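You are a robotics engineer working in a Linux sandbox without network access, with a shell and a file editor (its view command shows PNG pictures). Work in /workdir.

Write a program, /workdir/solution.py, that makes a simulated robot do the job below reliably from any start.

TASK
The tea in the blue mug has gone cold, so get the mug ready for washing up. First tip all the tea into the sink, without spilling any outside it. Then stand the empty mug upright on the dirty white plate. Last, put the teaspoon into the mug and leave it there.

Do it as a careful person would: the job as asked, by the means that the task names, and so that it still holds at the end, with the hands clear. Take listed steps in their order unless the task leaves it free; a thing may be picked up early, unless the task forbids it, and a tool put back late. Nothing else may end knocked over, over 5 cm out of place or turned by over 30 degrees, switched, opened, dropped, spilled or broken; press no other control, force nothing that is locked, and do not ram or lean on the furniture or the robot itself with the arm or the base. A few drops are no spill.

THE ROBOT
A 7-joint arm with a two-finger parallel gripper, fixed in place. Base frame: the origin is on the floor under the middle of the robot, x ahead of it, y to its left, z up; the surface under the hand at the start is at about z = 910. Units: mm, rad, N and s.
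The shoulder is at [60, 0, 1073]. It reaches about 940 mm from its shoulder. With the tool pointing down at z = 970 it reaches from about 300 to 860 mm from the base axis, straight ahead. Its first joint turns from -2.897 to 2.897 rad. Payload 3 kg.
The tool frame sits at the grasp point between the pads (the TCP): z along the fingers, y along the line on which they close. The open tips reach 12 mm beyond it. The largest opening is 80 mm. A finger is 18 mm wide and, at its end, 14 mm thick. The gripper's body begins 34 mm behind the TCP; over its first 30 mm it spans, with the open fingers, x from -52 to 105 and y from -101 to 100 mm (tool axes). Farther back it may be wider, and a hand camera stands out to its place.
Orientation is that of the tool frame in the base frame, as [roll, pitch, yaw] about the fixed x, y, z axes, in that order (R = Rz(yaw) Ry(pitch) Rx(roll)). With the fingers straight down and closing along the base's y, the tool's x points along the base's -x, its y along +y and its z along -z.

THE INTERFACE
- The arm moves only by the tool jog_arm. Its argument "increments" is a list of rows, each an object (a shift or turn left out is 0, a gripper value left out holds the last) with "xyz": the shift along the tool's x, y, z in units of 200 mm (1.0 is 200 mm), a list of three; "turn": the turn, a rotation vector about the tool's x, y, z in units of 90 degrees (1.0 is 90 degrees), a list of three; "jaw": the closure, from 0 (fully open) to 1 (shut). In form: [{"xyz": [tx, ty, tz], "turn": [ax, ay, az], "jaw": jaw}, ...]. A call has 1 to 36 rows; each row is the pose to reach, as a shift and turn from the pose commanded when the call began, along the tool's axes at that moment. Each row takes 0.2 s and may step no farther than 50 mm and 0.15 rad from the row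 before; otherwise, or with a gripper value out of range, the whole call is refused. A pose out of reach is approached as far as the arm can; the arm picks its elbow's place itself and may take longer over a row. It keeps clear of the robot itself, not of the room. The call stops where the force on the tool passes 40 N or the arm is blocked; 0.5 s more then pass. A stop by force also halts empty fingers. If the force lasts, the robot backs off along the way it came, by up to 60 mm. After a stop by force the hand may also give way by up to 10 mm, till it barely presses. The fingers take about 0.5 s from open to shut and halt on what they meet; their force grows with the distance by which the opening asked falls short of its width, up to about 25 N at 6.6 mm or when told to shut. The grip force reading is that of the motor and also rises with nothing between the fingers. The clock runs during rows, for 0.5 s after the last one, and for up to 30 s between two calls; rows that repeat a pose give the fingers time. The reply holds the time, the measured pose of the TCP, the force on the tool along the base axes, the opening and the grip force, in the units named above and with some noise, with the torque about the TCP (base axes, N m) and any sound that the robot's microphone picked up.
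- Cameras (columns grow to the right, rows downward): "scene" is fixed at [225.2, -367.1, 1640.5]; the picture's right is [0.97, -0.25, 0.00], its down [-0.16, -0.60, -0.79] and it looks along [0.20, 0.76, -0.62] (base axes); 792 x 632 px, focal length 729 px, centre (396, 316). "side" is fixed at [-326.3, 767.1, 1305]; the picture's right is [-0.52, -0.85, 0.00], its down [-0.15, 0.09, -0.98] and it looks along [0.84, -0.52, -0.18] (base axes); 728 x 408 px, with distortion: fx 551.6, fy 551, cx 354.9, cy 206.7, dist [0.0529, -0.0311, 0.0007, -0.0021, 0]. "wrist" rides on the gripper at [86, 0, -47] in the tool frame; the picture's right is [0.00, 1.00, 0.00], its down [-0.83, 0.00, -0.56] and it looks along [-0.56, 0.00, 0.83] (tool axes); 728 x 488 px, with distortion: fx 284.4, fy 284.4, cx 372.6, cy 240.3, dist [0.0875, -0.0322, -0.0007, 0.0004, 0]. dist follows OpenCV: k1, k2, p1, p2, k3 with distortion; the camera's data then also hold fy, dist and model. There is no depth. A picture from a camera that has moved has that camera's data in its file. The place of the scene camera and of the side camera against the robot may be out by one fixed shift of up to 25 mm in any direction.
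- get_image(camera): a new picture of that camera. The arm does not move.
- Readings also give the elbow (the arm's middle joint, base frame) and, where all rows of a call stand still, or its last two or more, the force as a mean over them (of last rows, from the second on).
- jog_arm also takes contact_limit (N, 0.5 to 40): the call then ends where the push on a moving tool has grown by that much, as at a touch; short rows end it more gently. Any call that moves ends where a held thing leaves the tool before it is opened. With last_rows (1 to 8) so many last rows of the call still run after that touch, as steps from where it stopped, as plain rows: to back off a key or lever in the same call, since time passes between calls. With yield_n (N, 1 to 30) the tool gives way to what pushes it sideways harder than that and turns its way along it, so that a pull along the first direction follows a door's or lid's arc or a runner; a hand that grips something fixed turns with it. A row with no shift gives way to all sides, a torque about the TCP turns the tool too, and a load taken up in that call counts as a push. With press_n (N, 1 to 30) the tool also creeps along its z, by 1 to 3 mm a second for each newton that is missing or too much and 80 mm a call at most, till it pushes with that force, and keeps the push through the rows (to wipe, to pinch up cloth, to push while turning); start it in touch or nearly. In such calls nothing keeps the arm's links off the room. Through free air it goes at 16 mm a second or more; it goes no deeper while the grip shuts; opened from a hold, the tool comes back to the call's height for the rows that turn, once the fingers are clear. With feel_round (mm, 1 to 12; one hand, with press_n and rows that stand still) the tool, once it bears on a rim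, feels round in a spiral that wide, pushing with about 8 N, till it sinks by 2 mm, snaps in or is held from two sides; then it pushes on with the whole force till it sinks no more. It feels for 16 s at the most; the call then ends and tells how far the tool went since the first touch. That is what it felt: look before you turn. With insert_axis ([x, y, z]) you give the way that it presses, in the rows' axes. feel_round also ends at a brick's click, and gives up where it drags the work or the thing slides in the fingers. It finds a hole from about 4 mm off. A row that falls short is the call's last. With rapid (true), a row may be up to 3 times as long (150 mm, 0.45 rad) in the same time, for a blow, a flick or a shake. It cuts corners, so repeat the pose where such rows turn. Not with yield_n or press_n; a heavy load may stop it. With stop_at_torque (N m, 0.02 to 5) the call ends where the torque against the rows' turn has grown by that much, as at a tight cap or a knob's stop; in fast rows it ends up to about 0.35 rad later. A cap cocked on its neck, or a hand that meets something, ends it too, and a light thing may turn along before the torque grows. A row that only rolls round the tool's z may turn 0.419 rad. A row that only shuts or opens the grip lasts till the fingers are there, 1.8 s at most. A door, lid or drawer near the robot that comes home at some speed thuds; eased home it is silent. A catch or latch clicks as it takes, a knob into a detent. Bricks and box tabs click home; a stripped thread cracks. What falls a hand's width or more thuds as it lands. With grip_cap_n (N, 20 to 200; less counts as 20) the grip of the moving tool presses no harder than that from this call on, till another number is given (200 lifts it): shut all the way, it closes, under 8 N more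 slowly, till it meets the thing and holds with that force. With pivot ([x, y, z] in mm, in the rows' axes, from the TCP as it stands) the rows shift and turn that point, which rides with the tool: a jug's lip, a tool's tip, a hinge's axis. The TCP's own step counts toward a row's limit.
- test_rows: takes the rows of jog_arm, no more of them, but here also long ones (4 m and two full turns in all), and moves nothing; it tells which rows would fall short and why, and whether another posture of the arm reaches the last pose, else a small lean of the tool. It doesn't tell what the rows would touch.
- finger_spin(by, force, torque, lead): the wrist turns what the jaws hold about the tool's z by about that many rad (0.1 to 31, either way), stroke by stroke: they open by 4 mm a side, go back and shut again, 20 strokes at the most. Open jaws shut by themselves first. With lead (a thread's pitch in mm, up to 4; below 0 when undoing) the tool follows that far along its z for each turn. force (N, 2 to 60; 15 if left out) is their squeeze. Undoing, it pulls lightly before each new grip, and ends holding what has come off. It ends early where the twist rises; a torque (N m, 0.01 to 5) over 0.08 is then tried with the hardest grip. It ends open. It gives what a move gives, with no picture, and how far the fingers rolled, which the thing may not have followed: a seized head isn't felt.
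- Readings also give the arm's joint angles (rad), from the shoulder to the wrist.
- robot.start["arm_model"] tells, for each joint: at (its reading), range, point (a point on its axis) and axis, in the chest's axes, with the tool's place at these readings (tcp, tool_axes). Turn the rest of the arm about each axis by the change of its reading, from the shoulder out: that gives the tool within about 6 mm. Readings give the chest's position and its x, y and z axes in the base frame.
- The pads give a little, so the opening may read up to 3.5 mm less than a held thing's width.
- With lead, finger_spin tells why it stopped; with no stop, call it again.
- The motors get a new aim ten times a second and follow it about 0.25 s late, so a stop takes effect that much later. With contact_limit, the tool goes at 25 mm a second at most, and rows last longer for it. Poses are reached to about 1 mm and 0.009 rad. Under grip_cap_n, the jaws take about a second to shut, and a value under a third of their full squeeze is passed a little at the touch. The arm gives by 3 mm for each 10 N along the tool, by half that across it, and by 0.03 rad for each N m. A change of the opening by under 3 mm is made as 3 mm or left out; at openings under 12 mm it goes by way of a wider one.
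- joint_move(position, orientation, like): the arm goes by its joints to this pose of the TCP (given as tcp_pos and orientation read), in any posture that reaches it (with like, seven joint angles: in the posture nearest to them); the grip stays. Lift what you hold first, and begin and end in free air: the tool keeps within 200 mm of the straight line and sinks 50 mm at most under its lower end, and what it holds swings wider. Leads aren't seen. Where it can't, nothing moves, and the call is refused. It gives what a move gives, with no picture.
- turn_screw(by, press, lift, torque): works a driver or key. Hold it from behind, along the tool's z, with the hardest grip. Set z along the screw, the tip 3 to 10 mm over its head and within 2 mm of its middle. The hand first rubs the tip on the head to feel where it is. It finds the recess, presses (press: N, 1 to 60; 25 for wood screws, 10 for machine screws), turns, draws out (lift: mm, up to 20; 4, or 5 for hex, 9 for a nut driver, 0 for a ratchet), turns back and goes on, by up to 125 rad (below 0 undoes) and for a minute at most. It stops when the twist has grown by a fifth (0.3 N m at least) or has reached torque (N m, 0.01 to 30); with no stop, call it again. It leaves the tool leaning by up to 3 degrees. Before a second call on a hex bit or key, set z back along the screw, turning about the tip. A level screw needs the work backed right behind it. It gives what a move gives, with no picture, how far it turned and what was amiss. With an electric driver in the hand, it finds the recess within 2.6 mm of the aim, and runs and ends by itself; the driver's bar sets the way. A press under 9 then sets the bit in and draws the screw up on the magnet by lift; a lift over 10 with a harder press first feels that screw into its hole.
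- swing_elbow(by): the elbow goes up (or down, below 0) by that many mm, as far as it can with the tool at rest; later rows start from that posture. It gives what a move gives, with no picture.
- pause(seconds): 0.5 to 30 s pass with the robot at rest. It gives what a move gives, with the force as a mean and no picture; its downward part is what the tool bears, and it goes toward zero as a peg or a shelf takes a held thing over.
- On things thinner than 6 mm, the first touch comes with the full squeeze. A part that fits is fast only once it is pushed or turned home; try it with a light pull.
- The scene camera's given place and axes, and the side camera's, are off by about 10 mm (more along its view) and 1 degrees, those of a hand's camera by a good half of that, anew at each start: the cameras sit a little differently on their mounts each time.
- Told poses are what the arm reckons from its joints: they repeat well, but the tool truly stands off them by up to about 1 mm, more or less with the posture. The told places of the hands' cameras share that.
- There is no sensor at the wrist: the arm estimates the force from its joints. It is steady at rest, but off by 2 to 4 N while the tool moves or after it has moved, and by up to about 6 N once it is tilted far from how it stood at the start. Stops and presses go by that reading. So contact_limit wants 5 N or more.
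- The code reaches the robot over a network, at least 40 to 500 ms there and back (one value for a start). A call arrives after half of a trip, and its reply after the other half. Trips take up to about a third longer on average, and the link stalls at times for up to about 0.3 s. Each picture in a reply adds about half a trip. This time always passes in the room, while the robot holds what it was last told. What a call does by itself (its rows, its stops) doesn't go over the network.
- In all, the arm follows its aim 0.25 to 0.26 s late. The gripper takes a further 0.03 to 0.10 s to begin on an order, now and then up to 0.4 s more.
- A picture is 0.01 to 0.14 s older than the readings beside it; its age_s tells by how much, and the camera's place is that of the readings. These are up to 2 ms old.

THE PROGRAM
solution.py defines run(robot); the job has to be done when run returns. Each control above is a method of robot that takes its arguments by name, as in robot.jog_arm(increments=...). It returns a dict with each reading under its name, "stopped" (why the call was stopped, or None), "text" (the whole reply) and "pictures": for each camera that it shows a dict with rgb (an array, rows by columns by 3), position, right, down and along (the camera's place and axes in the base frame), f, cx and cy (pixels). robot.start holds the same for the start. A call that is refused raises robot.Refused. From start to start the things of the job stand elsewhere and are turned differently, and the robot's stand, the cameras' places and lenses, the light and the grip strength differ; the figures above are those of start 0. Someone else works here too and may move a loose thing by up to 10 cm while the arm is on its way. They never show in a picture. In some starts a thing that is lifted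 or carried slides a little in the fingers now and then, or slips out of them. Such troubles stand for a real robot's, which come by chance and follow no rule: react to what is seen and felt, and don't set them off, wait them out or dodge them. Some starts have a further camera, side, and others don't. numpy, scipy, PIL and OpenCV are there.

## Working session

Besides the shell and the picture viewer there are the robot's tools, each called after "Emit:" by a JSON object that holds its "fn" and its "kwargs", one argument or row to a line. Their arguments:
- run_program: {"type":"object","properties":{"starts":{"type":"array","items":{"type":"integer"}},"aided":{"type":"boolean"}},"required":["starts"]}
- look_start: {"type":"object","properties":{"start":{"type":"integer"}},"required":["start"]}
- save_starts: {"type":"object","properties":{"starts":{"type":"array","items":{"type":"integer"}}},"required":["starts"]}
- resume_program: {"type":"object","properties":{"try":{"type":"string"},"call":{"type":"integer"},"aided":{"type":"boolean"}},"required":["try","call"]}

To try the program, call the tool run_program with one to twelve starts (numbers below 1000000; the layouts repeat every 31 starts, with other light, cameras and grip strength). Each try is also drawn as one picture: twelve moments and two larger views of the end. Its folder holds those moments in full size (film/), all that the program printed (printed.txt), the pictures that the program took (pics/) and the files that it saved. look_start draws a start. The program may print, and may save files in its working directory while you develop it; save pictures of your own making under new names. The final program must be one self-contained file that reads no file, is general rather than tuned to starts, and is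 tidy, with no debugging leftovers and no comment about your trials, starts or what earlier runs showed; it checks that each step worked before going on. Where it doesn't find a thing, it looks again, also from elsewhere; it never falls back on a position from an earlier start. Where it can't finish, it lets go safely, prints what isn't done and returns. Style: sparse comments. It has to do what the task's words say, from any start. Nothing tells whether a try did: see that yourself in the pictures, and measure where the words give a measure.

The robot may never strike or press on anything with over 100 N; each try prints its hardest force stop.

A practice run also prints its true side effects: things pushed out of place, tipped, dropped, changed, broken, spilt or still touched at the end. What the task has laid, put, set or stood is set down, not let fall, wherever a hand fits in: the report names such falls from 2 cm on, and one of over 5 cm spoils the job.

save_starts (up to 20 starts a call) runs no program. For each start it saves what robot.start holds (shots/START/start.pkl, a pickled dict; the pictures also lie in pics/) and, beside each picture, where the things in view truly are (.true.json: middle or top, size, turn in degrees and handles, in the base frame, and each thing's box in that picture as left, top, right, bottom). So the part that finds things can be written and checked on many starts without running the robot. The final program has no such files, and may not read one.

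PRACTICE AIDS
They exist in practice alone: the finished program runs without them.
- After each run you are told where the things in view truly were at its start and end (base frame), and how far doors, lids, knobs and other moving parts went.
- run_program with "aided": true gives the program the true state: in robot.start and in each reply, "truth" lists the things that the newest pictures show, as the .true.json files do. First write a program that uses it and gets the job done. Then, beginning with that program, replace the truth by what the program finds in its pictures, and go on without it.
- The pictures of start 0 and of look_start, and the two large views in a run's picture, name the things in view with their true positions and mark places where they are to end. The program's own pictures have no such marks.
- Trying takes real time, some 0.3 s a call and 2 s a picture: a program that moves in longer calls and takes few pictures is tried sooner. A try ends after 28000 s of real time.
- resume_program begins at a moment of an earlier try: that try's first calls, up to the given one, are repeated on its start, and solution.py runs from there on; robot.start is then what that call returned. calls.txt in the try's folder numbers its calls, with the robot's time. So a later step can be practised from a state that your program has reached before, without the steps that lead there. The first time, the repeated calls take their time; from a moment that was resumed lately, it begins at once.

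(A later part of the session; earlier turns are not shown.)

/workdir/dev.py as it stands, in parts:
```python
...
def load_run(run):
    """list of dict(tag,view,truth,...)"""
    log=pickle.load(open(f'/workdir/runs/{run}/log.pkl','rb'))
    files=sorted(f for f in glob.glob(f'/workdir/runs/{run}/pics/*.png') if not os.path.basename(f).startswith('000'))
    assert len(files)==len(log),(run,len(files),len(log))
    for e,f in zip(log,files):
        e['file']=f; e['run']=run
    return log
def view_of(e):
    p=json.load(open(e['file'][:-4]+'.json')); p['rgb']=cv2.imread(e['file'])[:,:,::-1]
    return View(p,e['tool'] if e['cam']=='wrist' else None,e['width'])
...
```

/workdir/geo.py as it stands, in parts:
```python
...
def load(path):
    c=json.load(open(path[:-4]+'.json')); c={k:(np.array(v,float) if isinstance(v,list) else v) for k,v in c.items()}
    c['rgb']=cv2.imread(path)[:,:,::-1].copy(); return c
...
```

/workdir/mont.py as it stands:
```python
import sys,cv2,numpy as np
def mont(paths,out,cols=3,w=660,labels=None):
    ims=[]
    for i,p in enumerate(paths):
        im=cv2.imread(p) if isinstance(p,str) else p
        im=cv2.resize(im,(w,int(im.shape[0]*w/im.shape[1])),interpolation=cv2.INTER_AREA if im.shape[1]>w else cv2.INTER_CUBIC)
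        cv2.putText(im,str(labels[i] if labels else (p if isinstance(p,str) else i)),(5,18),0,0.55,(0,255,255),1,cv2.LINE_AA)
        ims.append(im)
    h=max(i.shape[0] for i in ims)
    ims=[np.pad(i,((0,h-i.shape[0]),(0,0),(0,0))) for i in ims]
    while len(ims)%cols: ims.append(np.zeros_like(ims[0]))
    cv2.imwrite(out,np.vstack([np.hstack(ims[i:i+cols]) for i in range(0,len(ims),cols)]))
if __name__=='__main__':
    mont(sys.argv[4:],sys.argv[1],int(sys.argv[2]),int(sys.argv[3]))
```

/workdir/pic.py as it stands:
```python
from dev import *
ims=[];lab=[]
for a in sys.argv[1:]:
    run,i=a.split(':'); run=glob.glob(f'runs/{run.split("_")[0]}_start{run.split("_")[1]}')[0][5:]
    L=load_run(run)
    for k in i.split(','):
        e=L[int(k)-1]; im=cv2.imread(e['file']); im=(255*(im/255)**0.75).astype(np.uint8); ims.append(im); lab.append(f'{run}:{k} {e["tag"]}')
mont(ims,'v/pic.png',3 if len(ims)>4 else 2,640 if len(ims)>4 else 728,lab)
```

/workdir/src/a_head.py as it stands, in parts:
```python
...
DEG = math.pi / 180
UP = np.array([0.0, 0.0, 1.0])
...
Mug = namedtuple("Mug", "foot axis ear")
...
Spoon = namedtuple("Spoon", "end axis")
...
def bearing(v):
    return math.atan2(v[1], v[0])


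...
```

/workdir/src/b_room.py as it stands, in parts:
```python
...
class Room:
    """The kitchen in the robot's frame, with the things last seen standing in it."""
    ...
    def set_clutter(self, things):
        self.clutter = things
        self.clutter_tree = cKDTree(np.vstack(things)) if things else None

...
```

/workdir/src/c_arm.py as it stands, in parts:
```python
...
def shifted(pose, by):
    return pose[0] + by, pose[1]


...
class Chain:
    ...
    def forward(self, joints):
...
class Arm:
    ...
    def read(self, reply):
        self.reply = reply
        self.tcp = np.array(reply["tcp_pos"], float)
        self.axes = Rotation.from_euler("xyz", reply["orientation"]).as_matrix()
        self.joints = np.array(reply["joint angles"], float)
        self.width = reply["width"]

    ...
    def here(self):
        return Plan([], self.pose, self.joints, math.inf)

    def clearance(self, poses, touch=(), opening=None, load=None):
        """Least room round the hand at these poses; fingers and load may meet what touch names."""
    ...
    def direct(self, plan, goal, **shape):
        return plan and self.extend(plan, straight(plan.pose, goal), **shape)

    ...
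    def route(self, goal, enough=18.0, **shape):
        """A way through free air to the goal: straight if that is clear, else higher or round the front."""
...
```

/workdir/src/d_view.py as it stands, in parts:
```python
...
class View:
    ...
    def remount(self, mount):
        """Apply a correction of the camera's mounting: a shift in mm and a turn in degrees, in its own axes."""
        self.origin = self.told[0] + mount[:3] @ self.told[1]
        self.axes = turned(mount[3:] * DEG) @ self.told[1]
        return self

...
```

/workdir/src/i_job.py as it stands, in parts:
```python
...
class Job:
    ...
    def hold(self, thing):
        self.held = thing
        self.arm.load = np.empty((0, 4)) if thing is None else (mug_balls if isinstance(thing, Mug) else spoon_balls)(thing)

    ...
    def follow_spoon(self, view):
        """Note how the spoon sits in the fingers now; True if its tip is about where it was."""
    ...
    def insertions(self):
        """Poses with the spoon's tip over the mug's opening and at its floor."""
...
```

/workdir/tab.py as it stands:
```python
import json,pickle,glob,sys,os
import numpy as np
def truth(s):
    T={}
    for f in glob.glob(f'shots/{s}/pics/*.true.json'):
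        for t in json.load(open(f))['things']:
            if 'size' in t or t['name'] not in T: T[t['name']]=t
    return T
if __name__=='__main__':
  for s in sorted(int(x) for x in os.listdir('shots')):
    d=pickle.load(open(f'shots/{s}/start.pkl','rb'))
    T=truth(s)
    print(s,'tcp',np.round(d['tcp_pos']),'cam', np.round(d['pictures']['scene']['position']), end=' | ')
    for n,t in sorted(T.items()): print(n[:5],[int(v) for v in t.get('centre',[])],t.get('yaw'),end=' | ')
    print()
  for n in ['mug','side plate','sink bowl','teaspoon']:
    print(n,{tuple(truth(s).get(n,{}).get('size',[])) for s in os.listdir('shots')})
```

Emit:
{"fn": "run_program", "kwargs": {
  "starts": [100,101,102,103,104,105,106,107,108,109,110,111]
}}

```text
start 100: the program ran to its end; ended at 196 s after 85 calls; force stops 0; side effects: teaspoon is still touched; picture: runs/024_start100/film.png
truly, at the start (base frame, mm): mug middle [373.0, 228.0, 957.0], turned -22.0 degrees; sink bowl middle [257.0, 637.0, 752.0], turned -45.0 degrees; side plate middle [549.0, 66.0, 920.0], turned 90.0 degrees; teaspoon middle [580.0, 344.0, 917.0], turned 166.0 degrees; lid middle [832.0, 68.0, 1111.0], turned -40.0 degrees
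truly, at the end (base frame, mm): mug middle [566.0, 64.0, 964.0], turned -15.0 degrees; sink bowl middle [257.0, 637.0, 752.0], turned -45.0 degrees; side plate middle [549.0, 66.0, 920.0], turned 90.0 degrees; teaspoon middle [601.0, 68.0, 1088.0], turned -2.0 degrees; lid middle [832.0, 68.0, 1111.0], turned -40.0 degrees; long life milk carton middle [832.0, 68.0, 1011.0], turned -40.0 degrees; steel milk jug middle [735.0, -90.0, 965.0], turned -145.0 degrees; lid middle [832.0, 322.0, 1017.0], turned -45.0 degrees; tea tin middle [832.0, 322.0, 966.0], turned -45.0 degrees; dish brush middle [672.0, 389.0, 930.0], turned 135.0 degrees
truly, parts that move: tap spout turns from 0 (shut) to 60 (open) degrees: 0 at the start, 0 to 0 on the way, 0 at the end; soap pump slides from 0 (shut) to 13 (open) mm: -0 at the start, -0 to -0 on the way, -0 at the end; tap lever turns from 0 (shut) to 40 (open) degrees: 0 at the start, 0 to 0 on the way, 0 at the end
Setback: no clear way to the mug's opening
Setback: no clear way to a bare spot
Setback: no clear way to a bare spot
Setback: no clear way to a bare spot
Setback: no clear way to a bare spot
Setback: no clear way to a bare spot
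Setback: no clear way to a bare spot
Setback: no clear way to a bare spot
Setback: no clear way to a bare spot
Setback: no clear way to a bare spot
Setback: no clear way to a bare spot
Setback: no clear way to a bare spot
Setback: no clear way to a bare spot
Setback: no clear way to a bare spot
Setback: no clear way to a bare spot
Setback: no clear way to a bare spot
Setback: no clear way to a bare spot
Setback: no clear way to a bare spot
Setback: no clear way to a bare spot
Setback: no clear way to a bare spot
Setback: no clear way to a bare spot
Setback: no clear way to a bare spot
Setback: no clear way to a bare spot
Setback: no clear way to a bare spot
Setback: no clear way to a bare spot
Setback: no clear way to a bare spot
Setback: no clear way to a bare spot
Setback: no clear way to a bare spot
Setback: no clear way to a bare spot
Setback: no clear way to a bare spot
The hand could not be freed: no clear way to a bare spot
Not done: the spoon is not in the mug

start 101: the program ran to its end; ended at 220 s after 95 calls; force stops 0; side effects: none; picture: runs/024_start101/film.png
truly, at the start (base frame, mm): mug middle [403.0, 212.0, 957.0], turned 179.0 degrees; sink bowl middle [293.0, 673.0, 752.0], turned -45.0 degrees; side plate middle [633.0, 167.0, 920.0], turned 45.0 degrees; teaspoon middle [612.0, 429.0, 917.0], turned -54.0 degrees; tap spout middle [403.0, 783.0, 1182.0], turned to 0.0 degrees (shut 0.0, open 60.0)
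truly, at the end (base frame, mm): mug middle [653.0, 168.0, 964.0], turned 8.0 degrees; sink bowl middle [293.0, 673.0, 752.0], turned -45.0 degrees; side plate middle [633.0, 167.0, 920.0], turned 45.0 degrees; teaspoon middle [651.0, 175.0, 985.0], turned -150.0 degrees; lid middle [867.0, 103.0, 1111.0], turned -40.0 degrees; steel milk jug middle [747.0, -31.0, 965.0], turned -145.0 degrees; long life milk carton middle [867.0, 103.0, 1011.0], turned -40.0 degrees; lid middle [867.0, 358.0, 1017.0], turned -45.0 degrees; tea tin middle [867.0, 358.0, 966.0], turned -45.0 degrees; dish brush middle [707.0, 424.0, 930.0], turned 135.0 degrees
truly, parts that move: tap spout turns from 0 (shut) to 60 (open) degrees: 0 at the start, 0 to 0 on the way, 0 at the end; soap pump slides from 0 (shut) to 13 (open) mm: -0 at the start, -0 to -0 on the way, -0 at the end; tap lever turns from 0 (shut) to 40 (open) degrees: 0 at the start, 0 to 0 on the way, 0 at the end

start 102: the program ran to its end; ended at 201 s after 82 calls; force stops 0; side effects: none; picture: runs/024_start102/film.png
truly, at the start (base frame, mm): mug middle [221.0, 300.0, 957.0], turned 10.0 degrees; sink bowl middle [187.0, 708.0, 752.0], turned -45.0 degrees; side plate middle [401.0, 180.0, 920.0], turned 149.0 degrees; teaspoon middle [575.0, 310.0, 917.0], turned -5.0 degrees; lid middle [761.0, 138.0, 1111.0], turned -40.0 degrees; steel milk jug middle [567.0, -27.0, 965.0], turned -145.0 degrees; long life milk carton middle [761.0, 138.0, 1011.0], turned -40.0 degrees
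truly, at the end (base frame, mm): mug middle [387.0, 193.0, 964.0], turned 130.0 degrees; sink bowl middle [187.0, 708.0, 752.0], turned -45.0 degrees; side plate middle [401.0, 180.0, 920.0], turned 149.0 degrees; teaspoon middle [415.0, 188.0, 985.0], turned -151.0 degrees; steel milk jug middle [567.0, -27.0, 965.0], turned -145.0 degrees; lid middle [761.0, 138.0, 1111.0], turned -40.0 degrees; long life milk carton middle [761.0, 138.0, 1011.0], turned -40.0 degrees; dish brush middle [601.0, 459.0, 930.0], turned 135.0 degrees
truly, parts that move: tap spout turns from 0 (shut) to 60 (open) degrees: 0 at the start, 0 to 0 on the way, 0 at the end; soap pump slides from 0 (shut) to 13 (open) mm: -0 at the start, -0 to -0 on the way, -0 at the end; tap lever turns from 0 (shut) to 40 (open) degrees: 0 at the start, 0 to 0 on the way, 0 at the end
Setback: no clear way to a view from above
Setback: no clear way to a view from above
Setback: no clear way to a view from above
Setback: no clear way to a view from above
Setback: no clear way to a view from above
Setback: no clear way to a view from above
Setback: no clear way to a view from above
Setback: no clear way to a view from above
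Setback: no clear way to a view from above
Setback: no clear way to a view from above
Setback: no clear way to a view from above
Setback: no clear way to a view from above
Setback: no clear way to a view from above
Setback: no clear way to a view from above
Setback: no clear way to a view from above
Setback: no clear way to a view from above
Setback: no clear way to a view from above
Setback: no clear way to a view from above
Setback: no clear way to a view from above
Setback: no clear way to a view from above
Setback: no clear way to a view from above
Setback: no clear way to a view from above
Setback: no clear way to a view from above
Setback: no clear way to a view from above
Setback: no clear way to a view from above
Setback: no clear way to a view from above
Setback: no clear way to a view from above
Setback: no clear way to a view from above
Setback: no clear way to a view from above
Setback: no clear way to a view from above
Not done: the spoon is not in the mug

start 103: the program ran to its end; ended at 206 s after 86 calls; force stops 0; side effects: none; picture: runs/024_start103/film.png
truly, at the start (base frame, mm): mug middle [384.0, 394.0, 957.0], turned -163.0 degrees; sink bowl middle [222.0, 673.0, 752.0], turned -45.0 degrees; side plate middle [613.0, 173.0, 920.0], turned 38.0 degrees; teaspoon middle [442.0, 289.0, 917.0], turned 30.0 degrees; dish brush middle [636.0, 424.0, 930.0], turned 135.0 degrees; soap pump middle [559.0, 595.0, 1037.0], slid to -0.0 (shut 0.0, open 13.0)
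truly, at the end (base frame, mm): mug middle [630.0, 177.0, 964.0], turned 26.0 degrees; sink bowl middle [222.0, 673.0, 752.0], turned -45.0 degrees; side plate middle [613.0, 173.0, 920.0], turned 38.0 degrees; teaspoon middle [631.0, 173.0, 985.0], turned -167.0 degrees; lid middle [796.0, 103.0, 1111.0], turned -40.0 degrees; long life milk carton middle [796.0, 103.0, 1011.0], turned -40.0 degrees; lid middle [796.0, 358.0, 1017.0], turned -45.0 degrees; tea tin middle [796.0, 358.0, 966.0], turned -45.0 degrees; dish brush middle [636.0, 424.0, 930.0], turned 135.0 degrees; steel milk jug middle [690.0, -45.0, 965.0], turned -145.0 degrees; washing-up liquid middle [704.0, 506.0, 1022.0], turned -35.0 degrees; soap pump middle [559.0, 595.0, 1037.0], slid to -0.0 (shut 0.0, open 13.0)
truly, parts that move: soap pump slides from 0 (shut) to 13 (open) mm: -0 at the start, -0 to -0 on the way, -0 at the end; tap spout turns from 0 (shut) to 60 (open) degrees: 0 at the start, 0 to 0 on the way, 0 at the end; tap lever turns from 0 (shut) to 40 (open) degrees: 0 at the start, 0 to 0 on the way, 0 at the end; left service counter cupboard door turns from 0 (shut) to 94 (open) degrees: 0 at the start, 0 to 0 on the way, 0 at the end

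start 104: the program ran to its end; ended at 199 s after 83 calls; force stops 0; side effects: none; picture: runs/024_start104/film.png
truly, at the start (base frame, mm): mug middle [298.0, 323.0, 957.0], turned 148.0 degrees; sink bowl middle [222.0, 673.0, 752.0], turned -45.0 degrees; side plate middle [444.0, 187.0, 920.0], turned 130.0 degrees; teaspoon middle [482.0, 390.0, 917.0], turned -26.0 degrees; lid middle [796.0, 103.0, 1111.0], turned -40.0 degrees; steel milk jug middle [606.0, -58.0, 965.0], turned -145.0 degrees; long life milk carton middle [796.0, 103.0, 1011.0], turned -40.0 degrees
truly, at the end (base frame, mm): mug middle [463.0, 192.0, 964.0], turned 0.0 degrees; sink bowl middle [222.0, 673.0, 752.0], turned -45.0 degrees; side plate middle [444.0, 187.0, 920.0], turned 130.0 degrees; teaspoon middle [461.0, 201.0, 985.0], turned -152.0 degrees; dish brush middle [636.0, 424.0, 930.0], turned 135.0 degrees; steel milk jug middle [606.0, -58.0, 965.0], turned -145.0 degrees; lid middle [796.0, 103.0, 1111.0], turned -40.0 degrees; long life milk carton middle [796.0, 103.0, 1011.0], turned -40.0 degrees; lid middle [796.0, 358.0, 1017.0], turned -45.0 degrees; tea tin middle [796.0, 358.0, 966.0], turned -45.0 degrees; washing-up liquid middle [704.0, 506.0, 1022.0], turned -35.0 degrees; soap pump middle [559.0, 595.0, 1037.0], slid to -0.0 (shut 0.0, open 13.0)
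truly, parts that move: tap spout turns from 0 (shut) to 60 (open) degrees: 0 at the start, 0 to 0 on the way, 0 at the end; soap pump slides from 0 (shut) to 13 (open) mm: -0 at the start, -0 to -0 on the way, -0 at the end; tap lever turns from 0 (shut) to 40 (open) degrees: 0 at the start, 0 to 0 on the way, 0 at the end

start 105: the program ran to its end; ended at 293 s after 116 calls; force stops 0; side effects: none; picture: runs/024_start105/film.png
truly, at the start (base frame, mm): mug middle [293.0, 297.0, 957.0], turned 132.0 degrees; sink bowl middle [186.0, 708.0, 752.0], turned -45.0 degrees; side plate middle [566.0, 247.0, 920.0], turned -148.0 degrees; teaspoon middle [472.0, 596.0, 917.0], turned -140.0 degrees; lid middle [761.0, 139.0, 1111.0], turned -40.0 degrees; dish brush middle [601.0, 460.0, 930.0], turned 135.0 degrees; soap pump middle [524.0, 630.0, 1037.0], slid to -0.0 (shut 0.0, open 13.0); steel milk jug middle [592.0, -2.0, 965.0], turned -145.0 degrees; lid middle [761.0, 393.0, 1017.0], turned -45.0 degrees
truly, at the end (base frame, mm): mug middle [556.0, 266.0, 964.0], turned 119.0 degrees; sink bowl middle [186.0, 708.0, 752.0], turned -45.0 degrees; side plate middle [566.0, 247.0, 920.0], turned -148.0 degrees; teaspoon middle [580.0, 257.0, 985.0], turned -144.0 degrees; lid middle [761.0, 139.0, 1111.0], turned -40.0 degrees; long life milk carton middle [761.0, 139.0, 1011.0], turned -40.0 degrees; steel milk jug middle [592.0, -2.0, 965.0], turned -145.0 degrees; lid middle [761.0, 393.0, 1017.0], turned -45.0 degrees; tea tin middle [761.0, 393.0, 966.0], turned -45.0 degrees; dish brush middle [601.0, 460.0, 930.0], turned 135.0 degrees; washing-up liquid middle [669.0, 542.0, 1022.0], turned -35.0 degrees
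truly, parts that move: soap pump slides from 0 (shut) to 13 (open) mm: -0 at the start, -0 to -0 on the way, -0 at the end; tap spout turns from 0 (shut) to 60 (open) degrees: 0 at the start, 0 to 0 on the way, 0 at the end; tap lever turns from 0 (shut) to 40 (open) degrees: 0 at the start, 0 to 0 on the way, 0 at the end

start 106: the program ran to its end; ended at 195 s after 85 calls; force stops 0; side effects: none; picture: runs/024_start106/film.png
truly, at the start (base frame, mm): mug middle [278.0, 259.0, 957.0], turned -15.0 degrees; sink bowl middle [222.0, 673.0, 752.0], turned -45.0 degrees; side plate middle [504.0, 162.0, 920.0], turned 71.0 degrees; teaspoon middle [552.0, 378.0, 917.0], turned 124.0 degrees; tap spout middle [332.0, 783.0, 1182.0], turned to 0.0 degrees (shut 0.0, open 60.0)
truly, at the end (base frame, mm): mug middle [520.0, 158.0, 964.0], turned -14.0 degrees; sink bowl middle [222.0, 673.0, 752.0], turned -45.0 degrees; side plate middle [504.0, 162.0, 920.0], turned 71.0 degrees; teaspoon middle [521.0, 168.0, 985.0], turned -166.0 degrees; lid middle [796.0, 103.0, 1111.0], turned -40.0 degrees; steel milk jug middle [697.0, 32.0, 965.0], turned -145.0 degrees; long life milk carton middle [796.0, 103.0, 1011.0], turned -40.0 degrees; lid middle [796.0, 358.0, 1017.0], turned -45.0 degrees; dish brush middle [636.0, 424.0, 930.0], turned 135.0 degrees; tea tin middle [796.0, 358.0, 966.0], turned -45.0 degrees
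truly, parts that move: tap spout turns from 0 (shut) to 60 (open) degrees: 0 at the start, 0 to 0 on the way, 0 at the end; soap pump slides from 0 (shut) to 13 (open) mm: -0 at the start, -0 to -0 on the way, -0 at the end; tap lever turns from 0 (shut) to 40 (open) degrees: 0 at the start, 0 to 0 on the way, 0 at the end

start 107: the program ran to its end; ended at 220 s after 85 calls; force stops 0; side effects: none; picture: runs/024_start107/film.png
truly, at the start (base frame, mm): mug middle [596.0, 398.0, 957.0], turned 117.0 degrees; sink bowl middle [328.0, 637.0, 752.0], turned -45.0 degrees; side plate middle [499.0, 165.0, 920.0], turned -42.0 degrees; teaspoon middle [432.0, 337.0, 917.0], turned 19.0 degrees; steel milk jug middle [740.0, -66.0, 965.0], turned -145.0 degrees; lid middle [902.0, 68.0, 1111.0], turned -40.0 degrees
truly, at the end (base frame, mm): mug middle [516.0, 173.0, 964.0], turned 26.0 degrees; sink bowl middle [328.0, 637.0, 752.0], turned -45.0 degrees; side plate middle [499.0, 165.0, 920.0], turned -42.0 degrees; teaspoon middle [518.0, 167.0, 985.0], turned -166.0 degrees; steel milk jug middle [740.0, -66.0, 965.0], turned -145.0 degrees; lid middle [902.0, 68.0, 1111.0], turned -40.0 degrees; dish brush middle [743.0, 389.0, 930.0], turned 135.0 degrees; long life milk carton middle [902.0, 68.0, 1011.0], turned -40.0 degrees
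truly, parts that move: tap spout turns from 0 (shut) to 60 (open) degrees: 0 at the start, 0 to 0 on the way, 0 at the end; soap pump slides from 0 (shut) to 13 (open) mm: -0 at the start, -0 to -0 on the way, -0 at the end; tap lever turns from 0 (shut) to 40 (open) degrees: 0 at the start, 0 to 0 on the way, 0 at the end

start 108: the program ran to its end; ended at 211 s after 84 calls; force stops 0; side effects: none; picture: runs/024_start108/film.png
truly, at the start (base frame, mm): mug middle [320.0, 351.0, 957.0], turned 145.0 degrees; sink bowl middle [257.0, 779.0, 752.0], turned -45.0 degrees; side plate middle [561.0, 257.0, 920.0], turned -83.0 degrees; teaspoon middle [483.0, 496.0, 917.0], turned 42.0 degrees; lid middle [832.0, 209.0, 1111.0], turned -40.0 degrees
truly, at the end (base frame, mm): mug middle [575.0, 265.0, 964.0], turned 24.0 degrees; sink bowl middle [257.0, 779.0, 752.0], turned -45.0 degrees; side plate middle [561.0, 257.0, 920.0], turned -83.0 degrees; teaspoon middle [574.0, 268.0, 985.0], turned -151.0 degrees; steel milk jug middle [724.0, 130.0, 965.0], turned -145.0 degrees; lid middle [832.0, 209.0, 1111.0], turned -40.0 degrees; long life milk carton middle [832.0, 209.0, 1011.0], turned -40.0 degrees; lid middle [832.0, 464.0, 1017.0], turned -45.0 degrees; dish brush middle [672.0, 530.0, 930.0], turned 135.0 degrees; tea tin middle [832.0, 464.0, 966.0], turned -45.0 degrees; washing-up liquid middle [740.0, 612.0, 1022.0], turned -35.0 degrees; soap pump middle [594.0, 701.0, 1037.0], slid to -0.0 (shut 0.0, open 13.0)
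truly, parts that move: tap spout turns from 0 (shut) to 60 (open) degrees: 0 at the start, 0 to 0 on the way, 0 at the end; soap pump slides from 0 (shut) to 13 (open) mm: -0 at the start, -0 to -0 on the way, -0 at the end; tap lever turns from 0 (shut) to 40 (open) degrees: 0 at the start, 0 to 0 on the way, 0 at the end

start 109: the program ran to its end; ended at 1516 s after 300 calls; force stops 0; side effects: none; picture: runs/024_start109/film.png
truly, at the start (base frame, mm): mug middle [344.0, 348.0, 957.0], turned -140.0 degrees; sink bowl middle [257.0, 708.0, 752.0], turned -45.0 degrees; side plate middle [483.0, 224.0, 920.0], turned 120.0 degrees; teaspoon middle [518.0, 471.0, 917.0], turned 97.0 degrees; steel milk jug middle [716.0, -1.0, 965.0], turned -145.0 degrees
truly, at the end (base frame, mm): mug middle [344.0, 348.0, 957.0], turned -140.0 degrees; sink bowl middle [257.0, 708.0, 752.0], turned -45.0 degrees; side plate middle [483.0, 224.0, 920.0], turned 120.0 degrees; teaspoon middle [518.0, 471.0, 917.0], turned 97.0 degrees; steel milk jug middle [716.0, -1.0, 965.0], turned -145.0 degrees
Setback: the sink is not found
Setback: the sink is not found
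Setback: the sink is not found
Setback: the sink is not found
Setback: the sink is not found
Setback: the sink is not found
Setback: the sink is not found
Setback: the sink is not found
Setback: the sink is not found
Setback: the sink is not found
Setback: the sink is not found
Setback: the sink is not found
Setback: the sink is not found
Setback: the sink is not found
Setback: the sink is not found
Setback: the sink is not found
Setback: the sink is not found
Setback: the sink is not found
Setback: the sink is not found
Setback: the sink is not found
Setback: the sink is not found
Setback: the sink is not found
Setback: the sink is not found
Setback: the sink is not found
Setback: the sink is not found
Setback: the sink is not found
Setback: the sink is not found
Setback: the sink is not found
Setback: the sink is not found
Setback: the sink is not found
Not done: the tea is not poured out; the mug is not on the plate; the spoon is not in the mug

start 110: the program ran to its end; ended at 190 s after 83 calls; force stops 0; side effects: none; picture: runs/024_start110/film.png
truly, at the start (base frame, mm): mug middle [352.0, 290.0, 957.0], turned 141.0 degrees; sink bowl middle [328.0, 708.0, 752.0], turned -45.0 degrees; side plate middle [654.0, 193.0, 920.0], turned -50.0 degrees; teaspoon middle [506.0, 372.0, 917.0], turned 174.0 degrees
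truly, at the end (base frame, mm): mug middle [670.0, 204.0, 964.0], turned 30.0 degrees; sink bowl middle [328.0, 708.0, 752.0], turned -45.0 degrees; side plate middle [654.0, 193.0, 920.0], turned -50.0 degrees; teaspoon middle [672.0, 198.0, 985.0], turned -165.0 degrees; lid middle [902.0, 139.0, 1111.0], turned -40.0 degrees; steel milk jug middle [723.0, -12.0, 965.0], turned -145.0 degrees; long life milk carton middle [902.0, 139.0, 1011.0], turned -40.0 degrees; lid middle [902.0, 393.0, 1017.0], turned -45.0 degrees; dish brush middle [742.0, 460.0, 930.0], turned 135.0 degrees; tea tin middle [902.0, 393.0, 966.0], turned -45.0 degrees
truly, parts that move: tap spout turns from 0 (shut) to 60 (open) degrees: 0 at the start, 0 to 0 on the way, 0 at the end; soap pump slides from 0 (shut) to 13 (open) mm: -0 at the start, -0 to -0 on the way, -0 at the end; tap lever turns from 0 (shut) to 40 (open) degrees: 0 at the start, 0 to 0 on the way, 0 at the end; left service counter cupboard door turns from 0 (shut) to 94 (open) degrees: 0 at the start, 0 to 0 on the way, 0 at the end

start 111: the program ran to its end; ended at 225 s after 94 calls; force stops 0; side effects: none; picture: runs/024_start111/film.png
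truly, at the start (base frame, mm): mug middle [413.0, 340.0, 957.0], turned -117.0 degrees; sink bowl middle [257.0, 708.0, 752.0], turned -45.0 degrees; side plate middle [573.0, 203.0, 920.0], turned 8.0 degrees; teaspoon middle [508.0, 483.0, 917.0], turned 133.0 degrees
truly, at the end (base frame, mm): mug middle [591.0, 202.0, 964.0], turned 12.0 degrees; sink bowl middle [257.0, 708.0, 752.0], turned -45.0 degrees; side plate middle [573.0, 203.0, 920.0], turned 7.0 degrees; teaspoon middle [590.0, 201.0, 984.0], turned -164.0 degrees; steel milk jug middle [724.0, 60.0, 965.0], turned -145.0 degrees; long life milk carton middle [832.0, 139.0, 1011.0], turned -40.0 degrees; lid middle [832.0, 393.0, 1017.0], turned -45.0 degrees; tea tin middle [832.0, 393.0, 966.0], turned -45.0 degrees; dish brush middle [672.0, 460.0, 930.0], turned 135.0 degrees; washing-up liquid middle [740.0, 542.0, 1022.0], turned -35.0 degrees; soap pump middle [594.0, 630.0, 1037.0], slid to -0.0 (shut 0.0, open 13.0)
truly, parts that move: tap spout turns from 0 (shut) to 60 (open) degrees: 0 at the start, 0 to 0 on the way, 0 at the end; soap pump slides from 0 (shut) to 13 (open) mm: -0 at the start, -0 to -0 on the way, -0 at the end; tap lever turns from 0 (shut) to 40 (open) degrees: 0 at the start, 0 to 0 on the way, 0 at the end
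```

```bash
cd /workdir && head -c 3500 runs/024_start100/trace.txt | tail -c 1500; echo ...; grep -n "put_in_spoon t" -B8 -A14 runs/024_start100/trace.txt | cut -c1-200 | head -50; echo; grep -n "put_in_spoon t" -B3 -A16 runs/024_start102/trace.txt | cut -c1-200 | head -30; head -20 runs/024_start109/trace.txt | cut -c1-200
```

```text
     held_mug [-1.   2.8  5.1] [-1.2 -2.2] 0.93 w5.0
27     held_mug [0.  2.3 4.4] [-0.9 -1.8] 0.95 w5.0
27     find_plate [547.5  67.7 910. ] 0.88
27    touch_down 14.400000000000091 z 986.3 10s
28     standing_mug [548.4  69.5 916. ] 0.80
28     standing_mug [548.4  69.5 916. ] 0.80
28 inspect t 147.2
28    choose a view from above n=72 cost 0.0 legs 1 clear 35  0s
29     standing_mug [548.3  69.5 916. ] 0.98
29     find_plate [547.1  67.6 910. ] 0.88
29     leaning_spoon 0.16
29 take_spoon t 149.3
29 find_spoon t 149.3
29    choose a view from above n=60 cost 0.0 legs 2 clear 12  0s
30     find_spoons [578.6 343.3 910. ] 165 1.01; [598.9 145.3 910. ] -42 0.20;
30    choose the spoon n=10 cost 3.3 legs 1 clear 27 SpoonGrip(along=42, pitch=12, opening=32) 0s
31     find_spoons [579.4 343.3 910. ] 165 0.95; [582.6 145.3 910. ] -24 0.20;
32     find_spoons [579.4 343.3 910. ] 165 0.80; [495.9 358.7 910. ] -3 0.20;
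32    touch_down 17.899999999999977 z 924.0 7s
33     held_spoon [ 4.3  0.  -1.4] 0.46 w7.0
33 put_in_spoon t 178.5
33    choose the mug's opening n=21 cost 0.1 legs 1 clear 23  0s
34     held_spoon [-26.5  -0.   77.9] 0.42 w7.6
34  FAIL in choose no clear way to the mug's opening tcp [ 624.4 -181.6  221.4] w 7.6
34  FAIL in put_in_spoon no clear way to the mug's opening tcp [ 624.4 -181.6  221.4] w 7.6
34 free_hand t 196.0
34 lay_spoon t 196.0
34  FAIL in choose no clear way to a bare spot tcp [ 624.4 -181.6  221.4] w 7.6
34  FAIL in lay_spoon no clear way to a bare...
53-29 find_spoon t 149.3
54-29    choose a view from above n=60 cost 0.0 legs 2 clear 12  0s
55-30     find_spoons [578.6 343.3 910. ] 165 1.01; [598.9 145.3 910. ] -42 0.20;
56-30    choose the spoon n=10 cost 3.3 legs 1 clear 27 SpoonGrip(along=42, pitch=12, opening=32) 0s
57-31     find_spoons [579.4 343.3 910. ] 165 0.95; [582.6 145.3 910. ] -24 0.20;
58-32     find_spoons [579.4 343.3 910. ] 165 0.80; [495.9 358.7 910. ] -3 0.20;
59-32    touch_down 17.899999999999977 z 924.0 7s
60-33     held_spoon [ 4.3  0.  -1.4] 0.46 w7.0
61:33 put_in_spoon t 178.5
62-33    choose the mug's opening n=21 cost 0.1 legs 1 clear 23  0s
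63-34     held_spoon [-26.5  -0.   77.9] 0.42 w7.6
64-34  FAIL in choose no clear way to the mug's opening tcp [ 624.4 -181.6  221.4] w 7.6
65-34  FAIL in put_in_spoon no clear way to the mug's opening tcp [ 624.4 -181.6  221.4] w 7.6
66-34 free_hand t 196.0
67-34 lay_spoon t 196.0
68-34  FAIL in choose no clear way to a bare spot tcp [ 624.4 -181.6  221.4] w 7.6
69-34  FAIL in lay_spoon no clear way to a bare spot tcp [ 624.4 -181.6  221.4] w 7.6
70-34  FAIL in free_hand no clear way to a bare spot tcp [ 624.4 -181.6  221.4] w 7.6
71-34 free_hand t 196.0
72-34 lay_spoon t 196.0
73-34  FAIL in choose no clear way to a bare spot tcp [ 624.4 -181.6  221.4] w 7.6
74-34  FAIL in lay_spoon no clear way to a bare spot tcp [ 624.4 -181.6  221.4] w 7.6
75-34  FAIL in free_hand no clear way to a bare spot tcp [ 624.4 -181.6  221.4] w 7.6

56-30     find_spoons [575.9 309.4 910. ] -3 0.71; [660.8 309.5 910. ] -177 0.16;
57-30    touch_down 17.0 z 925.3 7s
58-31     held_spoon [ 0.9 -0.  -2.1] 0.32 w6.6
59:31 put_in_spoon t 179.7
60-31    choose the mug's opening n=22 cost 0.1 legs 2 clear 22  0s
61-32     held_spoon [ 2.2  1.7 -5.2] 0.43 w6.6
62-32     rim_match 0.6232374750994569
63-32 inspect t 201.0
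64-32  FAIL in choose no clear way to a view from above tcp [ 516.1 -255.9  155.9] w 21.6
65-32  FAIL in inspect no clear way to a view from above tcp [ 516.1 -255.9  155.9] w 21.6
66-32 free_hand t 201.0
67-32 inspect t 201.0
68-32  FAIL in choose no clear way to a view from above tcp [ 516.1 -255.9  155.9] w 21.6
69-32  FAIL in inspect no clear way to a view from above tcp [ 516.1 -255.9  155.9] w 21.6
70-32 free_hand t 201.0
71-32 inspect t 201.0
72-32  FAIL in choose no clear way to a view from above tcp [ 516.1 -255.9  155.9] w 21.6
73-32  FAIL in inspect no clear way to a view from above tcp [ 516.1 -255.9  155.9] w 21.6
74-32 free_hand t 201.0
75-32 inspect t 201.0
0 free_hand t 0.0
1     fit_room [265.1 702.2 910. ] 0.29
2     fit_room [269.3 703.7 910. ] 0.00
3     fit_room [250.9 713.6 910. ] 0.00
4     fit_room [263.2 700.8 910. ] 0.36
4 free_hand t 53.5
5     fit_room [262.2 699.4 910. ] 0.30
6     fit_room [270.7 702.2 910. ] 0.00
7     fit_room [252.3 712.1 910. ] 0.00
8     fit_room [263.2 698.  910. ] 0.36
8 free_hand t 103.0
9     fit_room [262.2 699.4 910. ] 0.30
10     fit_room [269.3 703.7 910. ] 0.00
11     fit_room [250.9 713.6 910. ] 0.00
12     fit_room [263.2 700.8 910. ] 0.36
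12 free_hand t 156.4
13     fit_room [262.2 699.4 910. ] 0.30
14     fit_room [270.7 702.2 910. ] 0.00
15     fit_room [250.9 713.6 910. ] 0.00
16     fit_room [261.8 699.4 910. ] 0.35
```

```bash
cd /workdir && cat dev.py resume.py; ls runs/024_start109/pics | head -12
```

```text
import glob,pickle,json,os,time,sys
exec(''.join(open(f).read() for f in sorted(glob.glob('/workdir/src/[a-h]_*.py'))))
from tab import truth
from mont import mont
np.set_printoptions(precision=1,suppress=True,linewidth=170)
def start_views(s):
    d=pickle.load(open(f'/workdir/shots/{s}/start.pkl','rb'))
    tool=(np.array(d['tcp_pos']),Rotation.from_euler('xyz',d['orientation']).as_matrix())
    return {k:View(p,tool if k=='wrist' else None,d['width']) for k,p in d['pictures'].items()}
def true_room(s):
    t=truth(s)['sink bowl']; return Room(t['centre'][0],t['centre'][1],t['yaw']*DEG)
def load_run(run):
    """list of dict(tag,view,truth,...)"""
    log=pickle.load(open(f'/workdir/runs/{run}/log.pkl','rb'))
    files=sorted(f for f in glob.glob(f'/workdir/runs/{run}/pics/*.png') if not os.path.basename(f).startswith('000'))
    assert len(files)==len(log),(run,len(files),len(log))
    for e,f in zip(log,files):
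        e['file']=f; e['run']=run
    return log
def view_of(e):
    p=json.load(open(e['file'][:-4]+'.json')); p['rgb']=cv2.imread(e['file'])[:,:,::-1]
    return View(p,e['tool'] if e['cam']=='wrist' else None,e['width'])
def room_of(run): return true_room(int(run.split('start')[1])%31)
def thing(e,name):
    room=room_of(e['run'])
    for t in e['truth'] or []:
        if t['name']==name and (name!='mug' or room.local(t['centre'])[0]>-260): return t
def runs(*prefixes): return [os.path.basename(r) for p in prefixes for r in sorted(glob.glob(f'/workdir/runs/{p}_start*')) if os.path.exists(r+'/log.pkl')]
def true_mug(e):
    m=thing(e,'mug')
    if not m: return None
    u=heading(m['yaw']*DEG); return Mug(np.array(m['centre'])-19*u-UP*47.4,UP,u)
"""resume.py RUN PICTURE_NO [extra.py]: builds a solution.py that restores the Job's state at that picture."""
import sys,pickle,base64,glob,re,os
run=glob.glob(f'runs/{sys.argv[1].split("_")[0]}_start{sys.argv[1].split("_")[1]}')[0]; k=int(sys.argv[2])
log=pickle.load(open(run+'/log.pkl','rb')); e=log[k-1]
start=int(run.split('start')[1])
if os.path.exists(run+'/model.pkl'): model=pickle.load(open(run+'/model.pkl','rb'))
else:
    d=pickle.load(open(f'shots/{start}/start.pkl','rb')); model={'arm_model':d['arm_model'],'chest position':d['chest position']}
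state=dict(model=model,e={a:b for a,b in e.items() if a!='truth'},clutter=pickle.load(open(run+'/clutter.pkl','rb')))
calls=[l.split() for l in open(run+'/calls.txt') if 'get_image' in l]
print('resume call',calls[-len(log):][k-1], e['tag'])
src=''.join(open(f).read() for f in sorted(glob.glob('src/*.py')))+open('debug.py').read()
src+=f'''
import base64
STATE=pickle.loads(base64.b64decode({base64.b64encode(pickle.dumps(state))!r}))
_Chain=Chain
def Chain(start): return _Chain(STATE['model'])
_init=Job.__init__
def init(self,robot):
    _init(self,robot); e=STATE['e']; o,yaw,mug,plate,spoon=e['room']
    room=self.arm.room=Room(o[0],o[1],yaw); room.mug=mug and Mug(*mug); room.plate=plate; room.spoon=spoon and Spoon(*spoon); room.set_clutter(STATE['clutter'])
    self.mount=e['mount']; self.along=e['along']; self.surveyed=True
    kind=lambda t: t and (Mug if len(t)==3 else Spoon)(*t)
    self.gripped=kind(e['gripped']); self.hold(kind(e['held'])); self.first_seen=self.gripped
    self.emptied=self.on_plate=bool(room.mug) and gap(room.mug.foot,plate)<30
    globals().get('prepare',lambda j:0)(self)
Job.__init__=init
'''
if len(sys.argv)>3: src+=open(sys.argv[3]).read()
open('solution.py','w').write(src)
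000_scene.json
000_scene.png
000_side.json
000_side.png
000_wrist.json
000_wrist.png
004_wrist.json
004_wrist.png
007_wrist.json
007_wrist.png
012_wrist.json
012_wrist.png
```

```bash
cd /workdir && python - <<'E'
from dev import *
fs=['runs/024_start109/pics/000_scene.png','runs/024_start109/pics/000_wrist.png']+[e['file'] for e in load_run('024_start109')[:4]]
ims=[cv2.resize(cv2.imread(f),(728,488)) for f in fs]
mont(ims,'v/pic.png',3,640,[f[-14:] for f in fs])
E
```

```text
(no output)
```

View /workdir/v/pic.png

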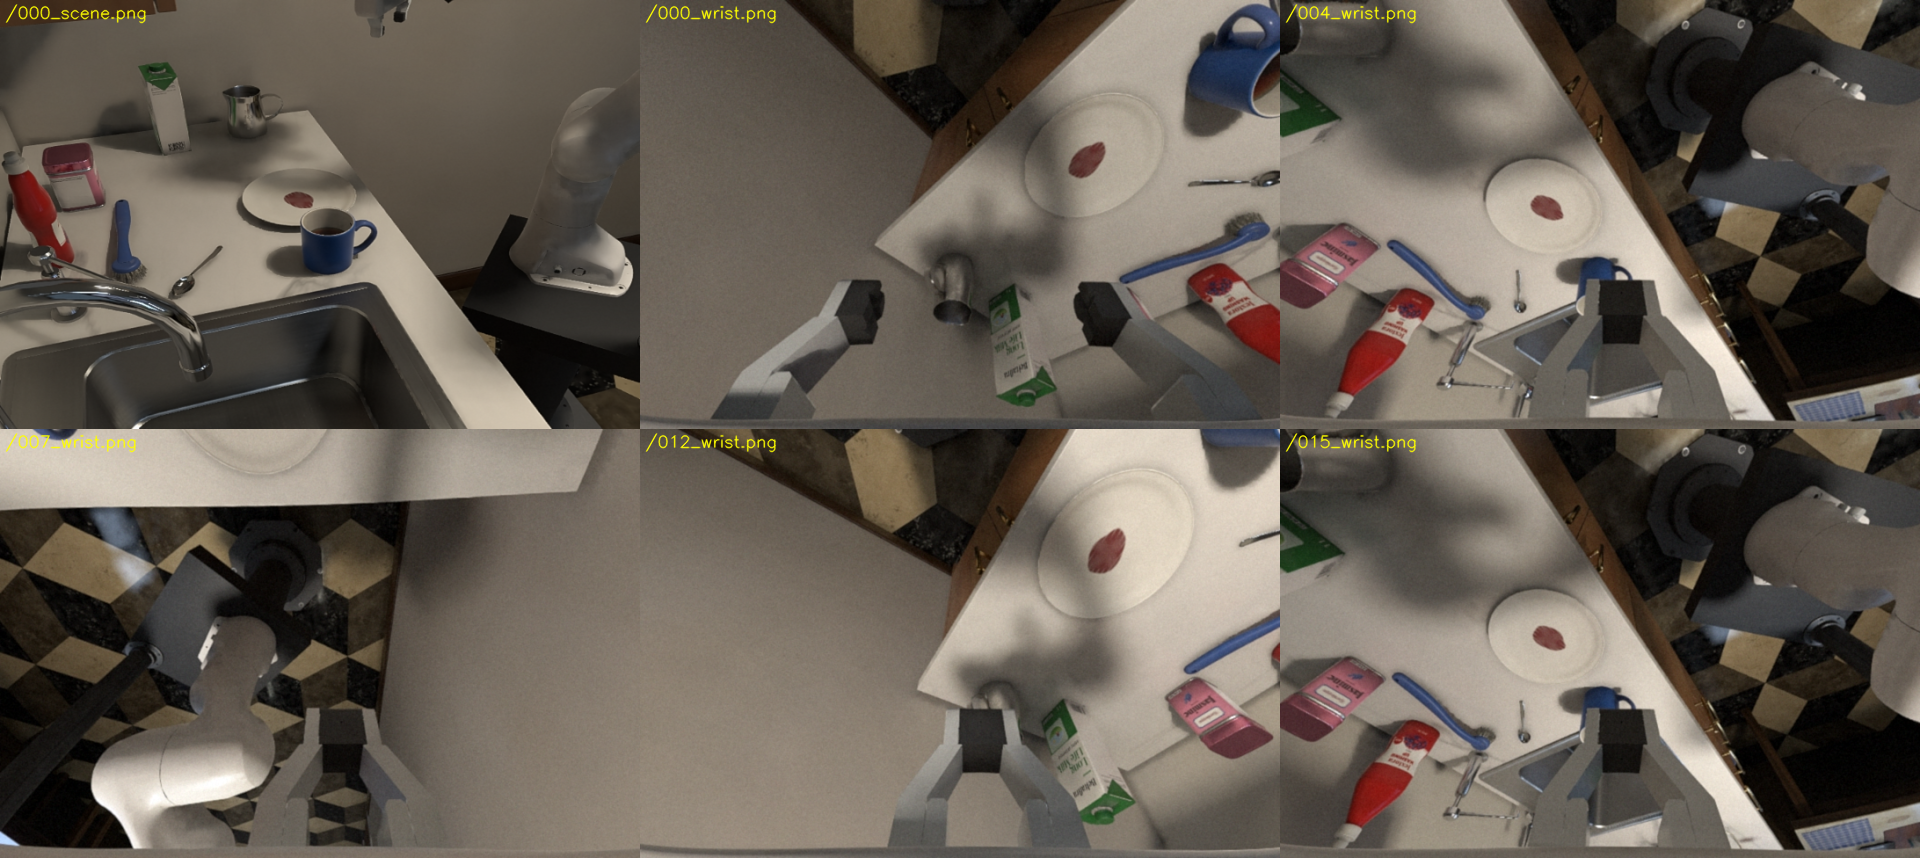

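```bash
cd /workdir && cat > t_plan.py <<'E'
from dev import *
exec(open('/workdir/src/i_job.py').read())
def job_at(run,k):
    L=load_run(run); e=L[k-1]
    model=pickle.load(open(f'runs/{run}/model.pkl','rb'))
    class R: pass
    r=R(); r.start=dict(model,tcp_pos=e['tool'][0],orientation=Rotation.from_matrix(e['tool'][1]).as_euler('xyz'),width=e['width']); r.start['joint angles']=e['joints']
    j=Job(r); o,yaw,mug,plate,spoon=e['room']
    room=j.arm.room=Room(o[0],o[1],yaw); room.mug=mug and Mug(*mug); room.plate=plate; room.spoon=spoon and Spoon(*spoon); room.set_clutter(pickle.load(open(f'runs/{run}/clutter.pkl','rb')))
    j.mount=e['mount']; j.along=e['along']
    kind=lambda t: t and (Mug if len(t)==3 else Spoon)(*t)
    j.gripped=kind(e['gripped']); j.hold(kind(e['held']))
    return j,view_of(e).remount(e['mount'])
E
python - <<'E'
from t_plan import *
j,v=job_at('024_start100',34); a=j.arm
print(a.joints.round(2).tolist(), a.chain.low.round(2).tolist(), a.chain.high.round(2).tolist())
print(j.follow_spoon(v), j.held, bearing(j.held.axis[::2])/DEG)
o=j.insertions(); print(len(o), a.clearance([a.pose]))
for x in sorted(o,key=lambda o:o.cost)[:5]:
    p=a.route(x.poses[0]); d=a.direct(a.here(),x.poses[0]); print(x.cost,a.clearance([x.poses[0]]),p and p.clearance,d and d.clearance)
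print('up',a.direct(a.here(),shifted(a.pose,UP*20)))
t,ax,_,_=a.chain.forward(a.joints); print(t-a.tcp)
j,v=job_at('024_start102',32); a=j.arm;print(a.joints.round(2).tolist())
E
tail -5 runs/024_start102/calls.txt | cut -c1-300; python pic.py 024_100:33,34
```

```text
[-0.48, -0.3, 0.5, 2.27, -2.61, -0.13, -3.55] [-2.86, -1.73, -2.86, 0.1, -2.86, -0.58, -3.65] [2.86, 1.73, 2.86, 3.04, 2.86, 3.12, 2.08]
False Spoon(end=array([-15.5,   0. ,  -5.9]), axis=array([0.6, 0. , 0.8])) 53.6098510078307
24 18.459388786971395
0.12614805757450043 24.21600227890417 None None
0.1356513302246487 24.21600227890417 None None
0.38794744537365133 24.21600227890417 None None
0.39745071802379783 24.21600227890417 None None
0.6497468331728005 24.21600227890417 None None
up Plan(legs=[<function straight.<locals>.<lambda> at 0x7f93e8b2b2e0>], pose=(array([ 572.7,   68.9, 1151.4]), array([[-0.5,  0. ,  0.8],
       [ 0. ,  1. , -0. ],
       [-0.9, -0. , -0.5]])), joints=array([-0.5, -0.3,  0.5,  2.2, -2.6, -0.2, -3.6]), clearance=np.float64(35.741574980809006))
[-0.  -0.2  0.2]
[0.04, -0.89, 0.55, 2.86, 1.02, 0.44, -0.74]
78 189.6 s jog_arm
79 189.9 s get_image
80 196.4 s jog_arm
81 198.2 s jog_arm
82 201.0 s jog_arm
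```

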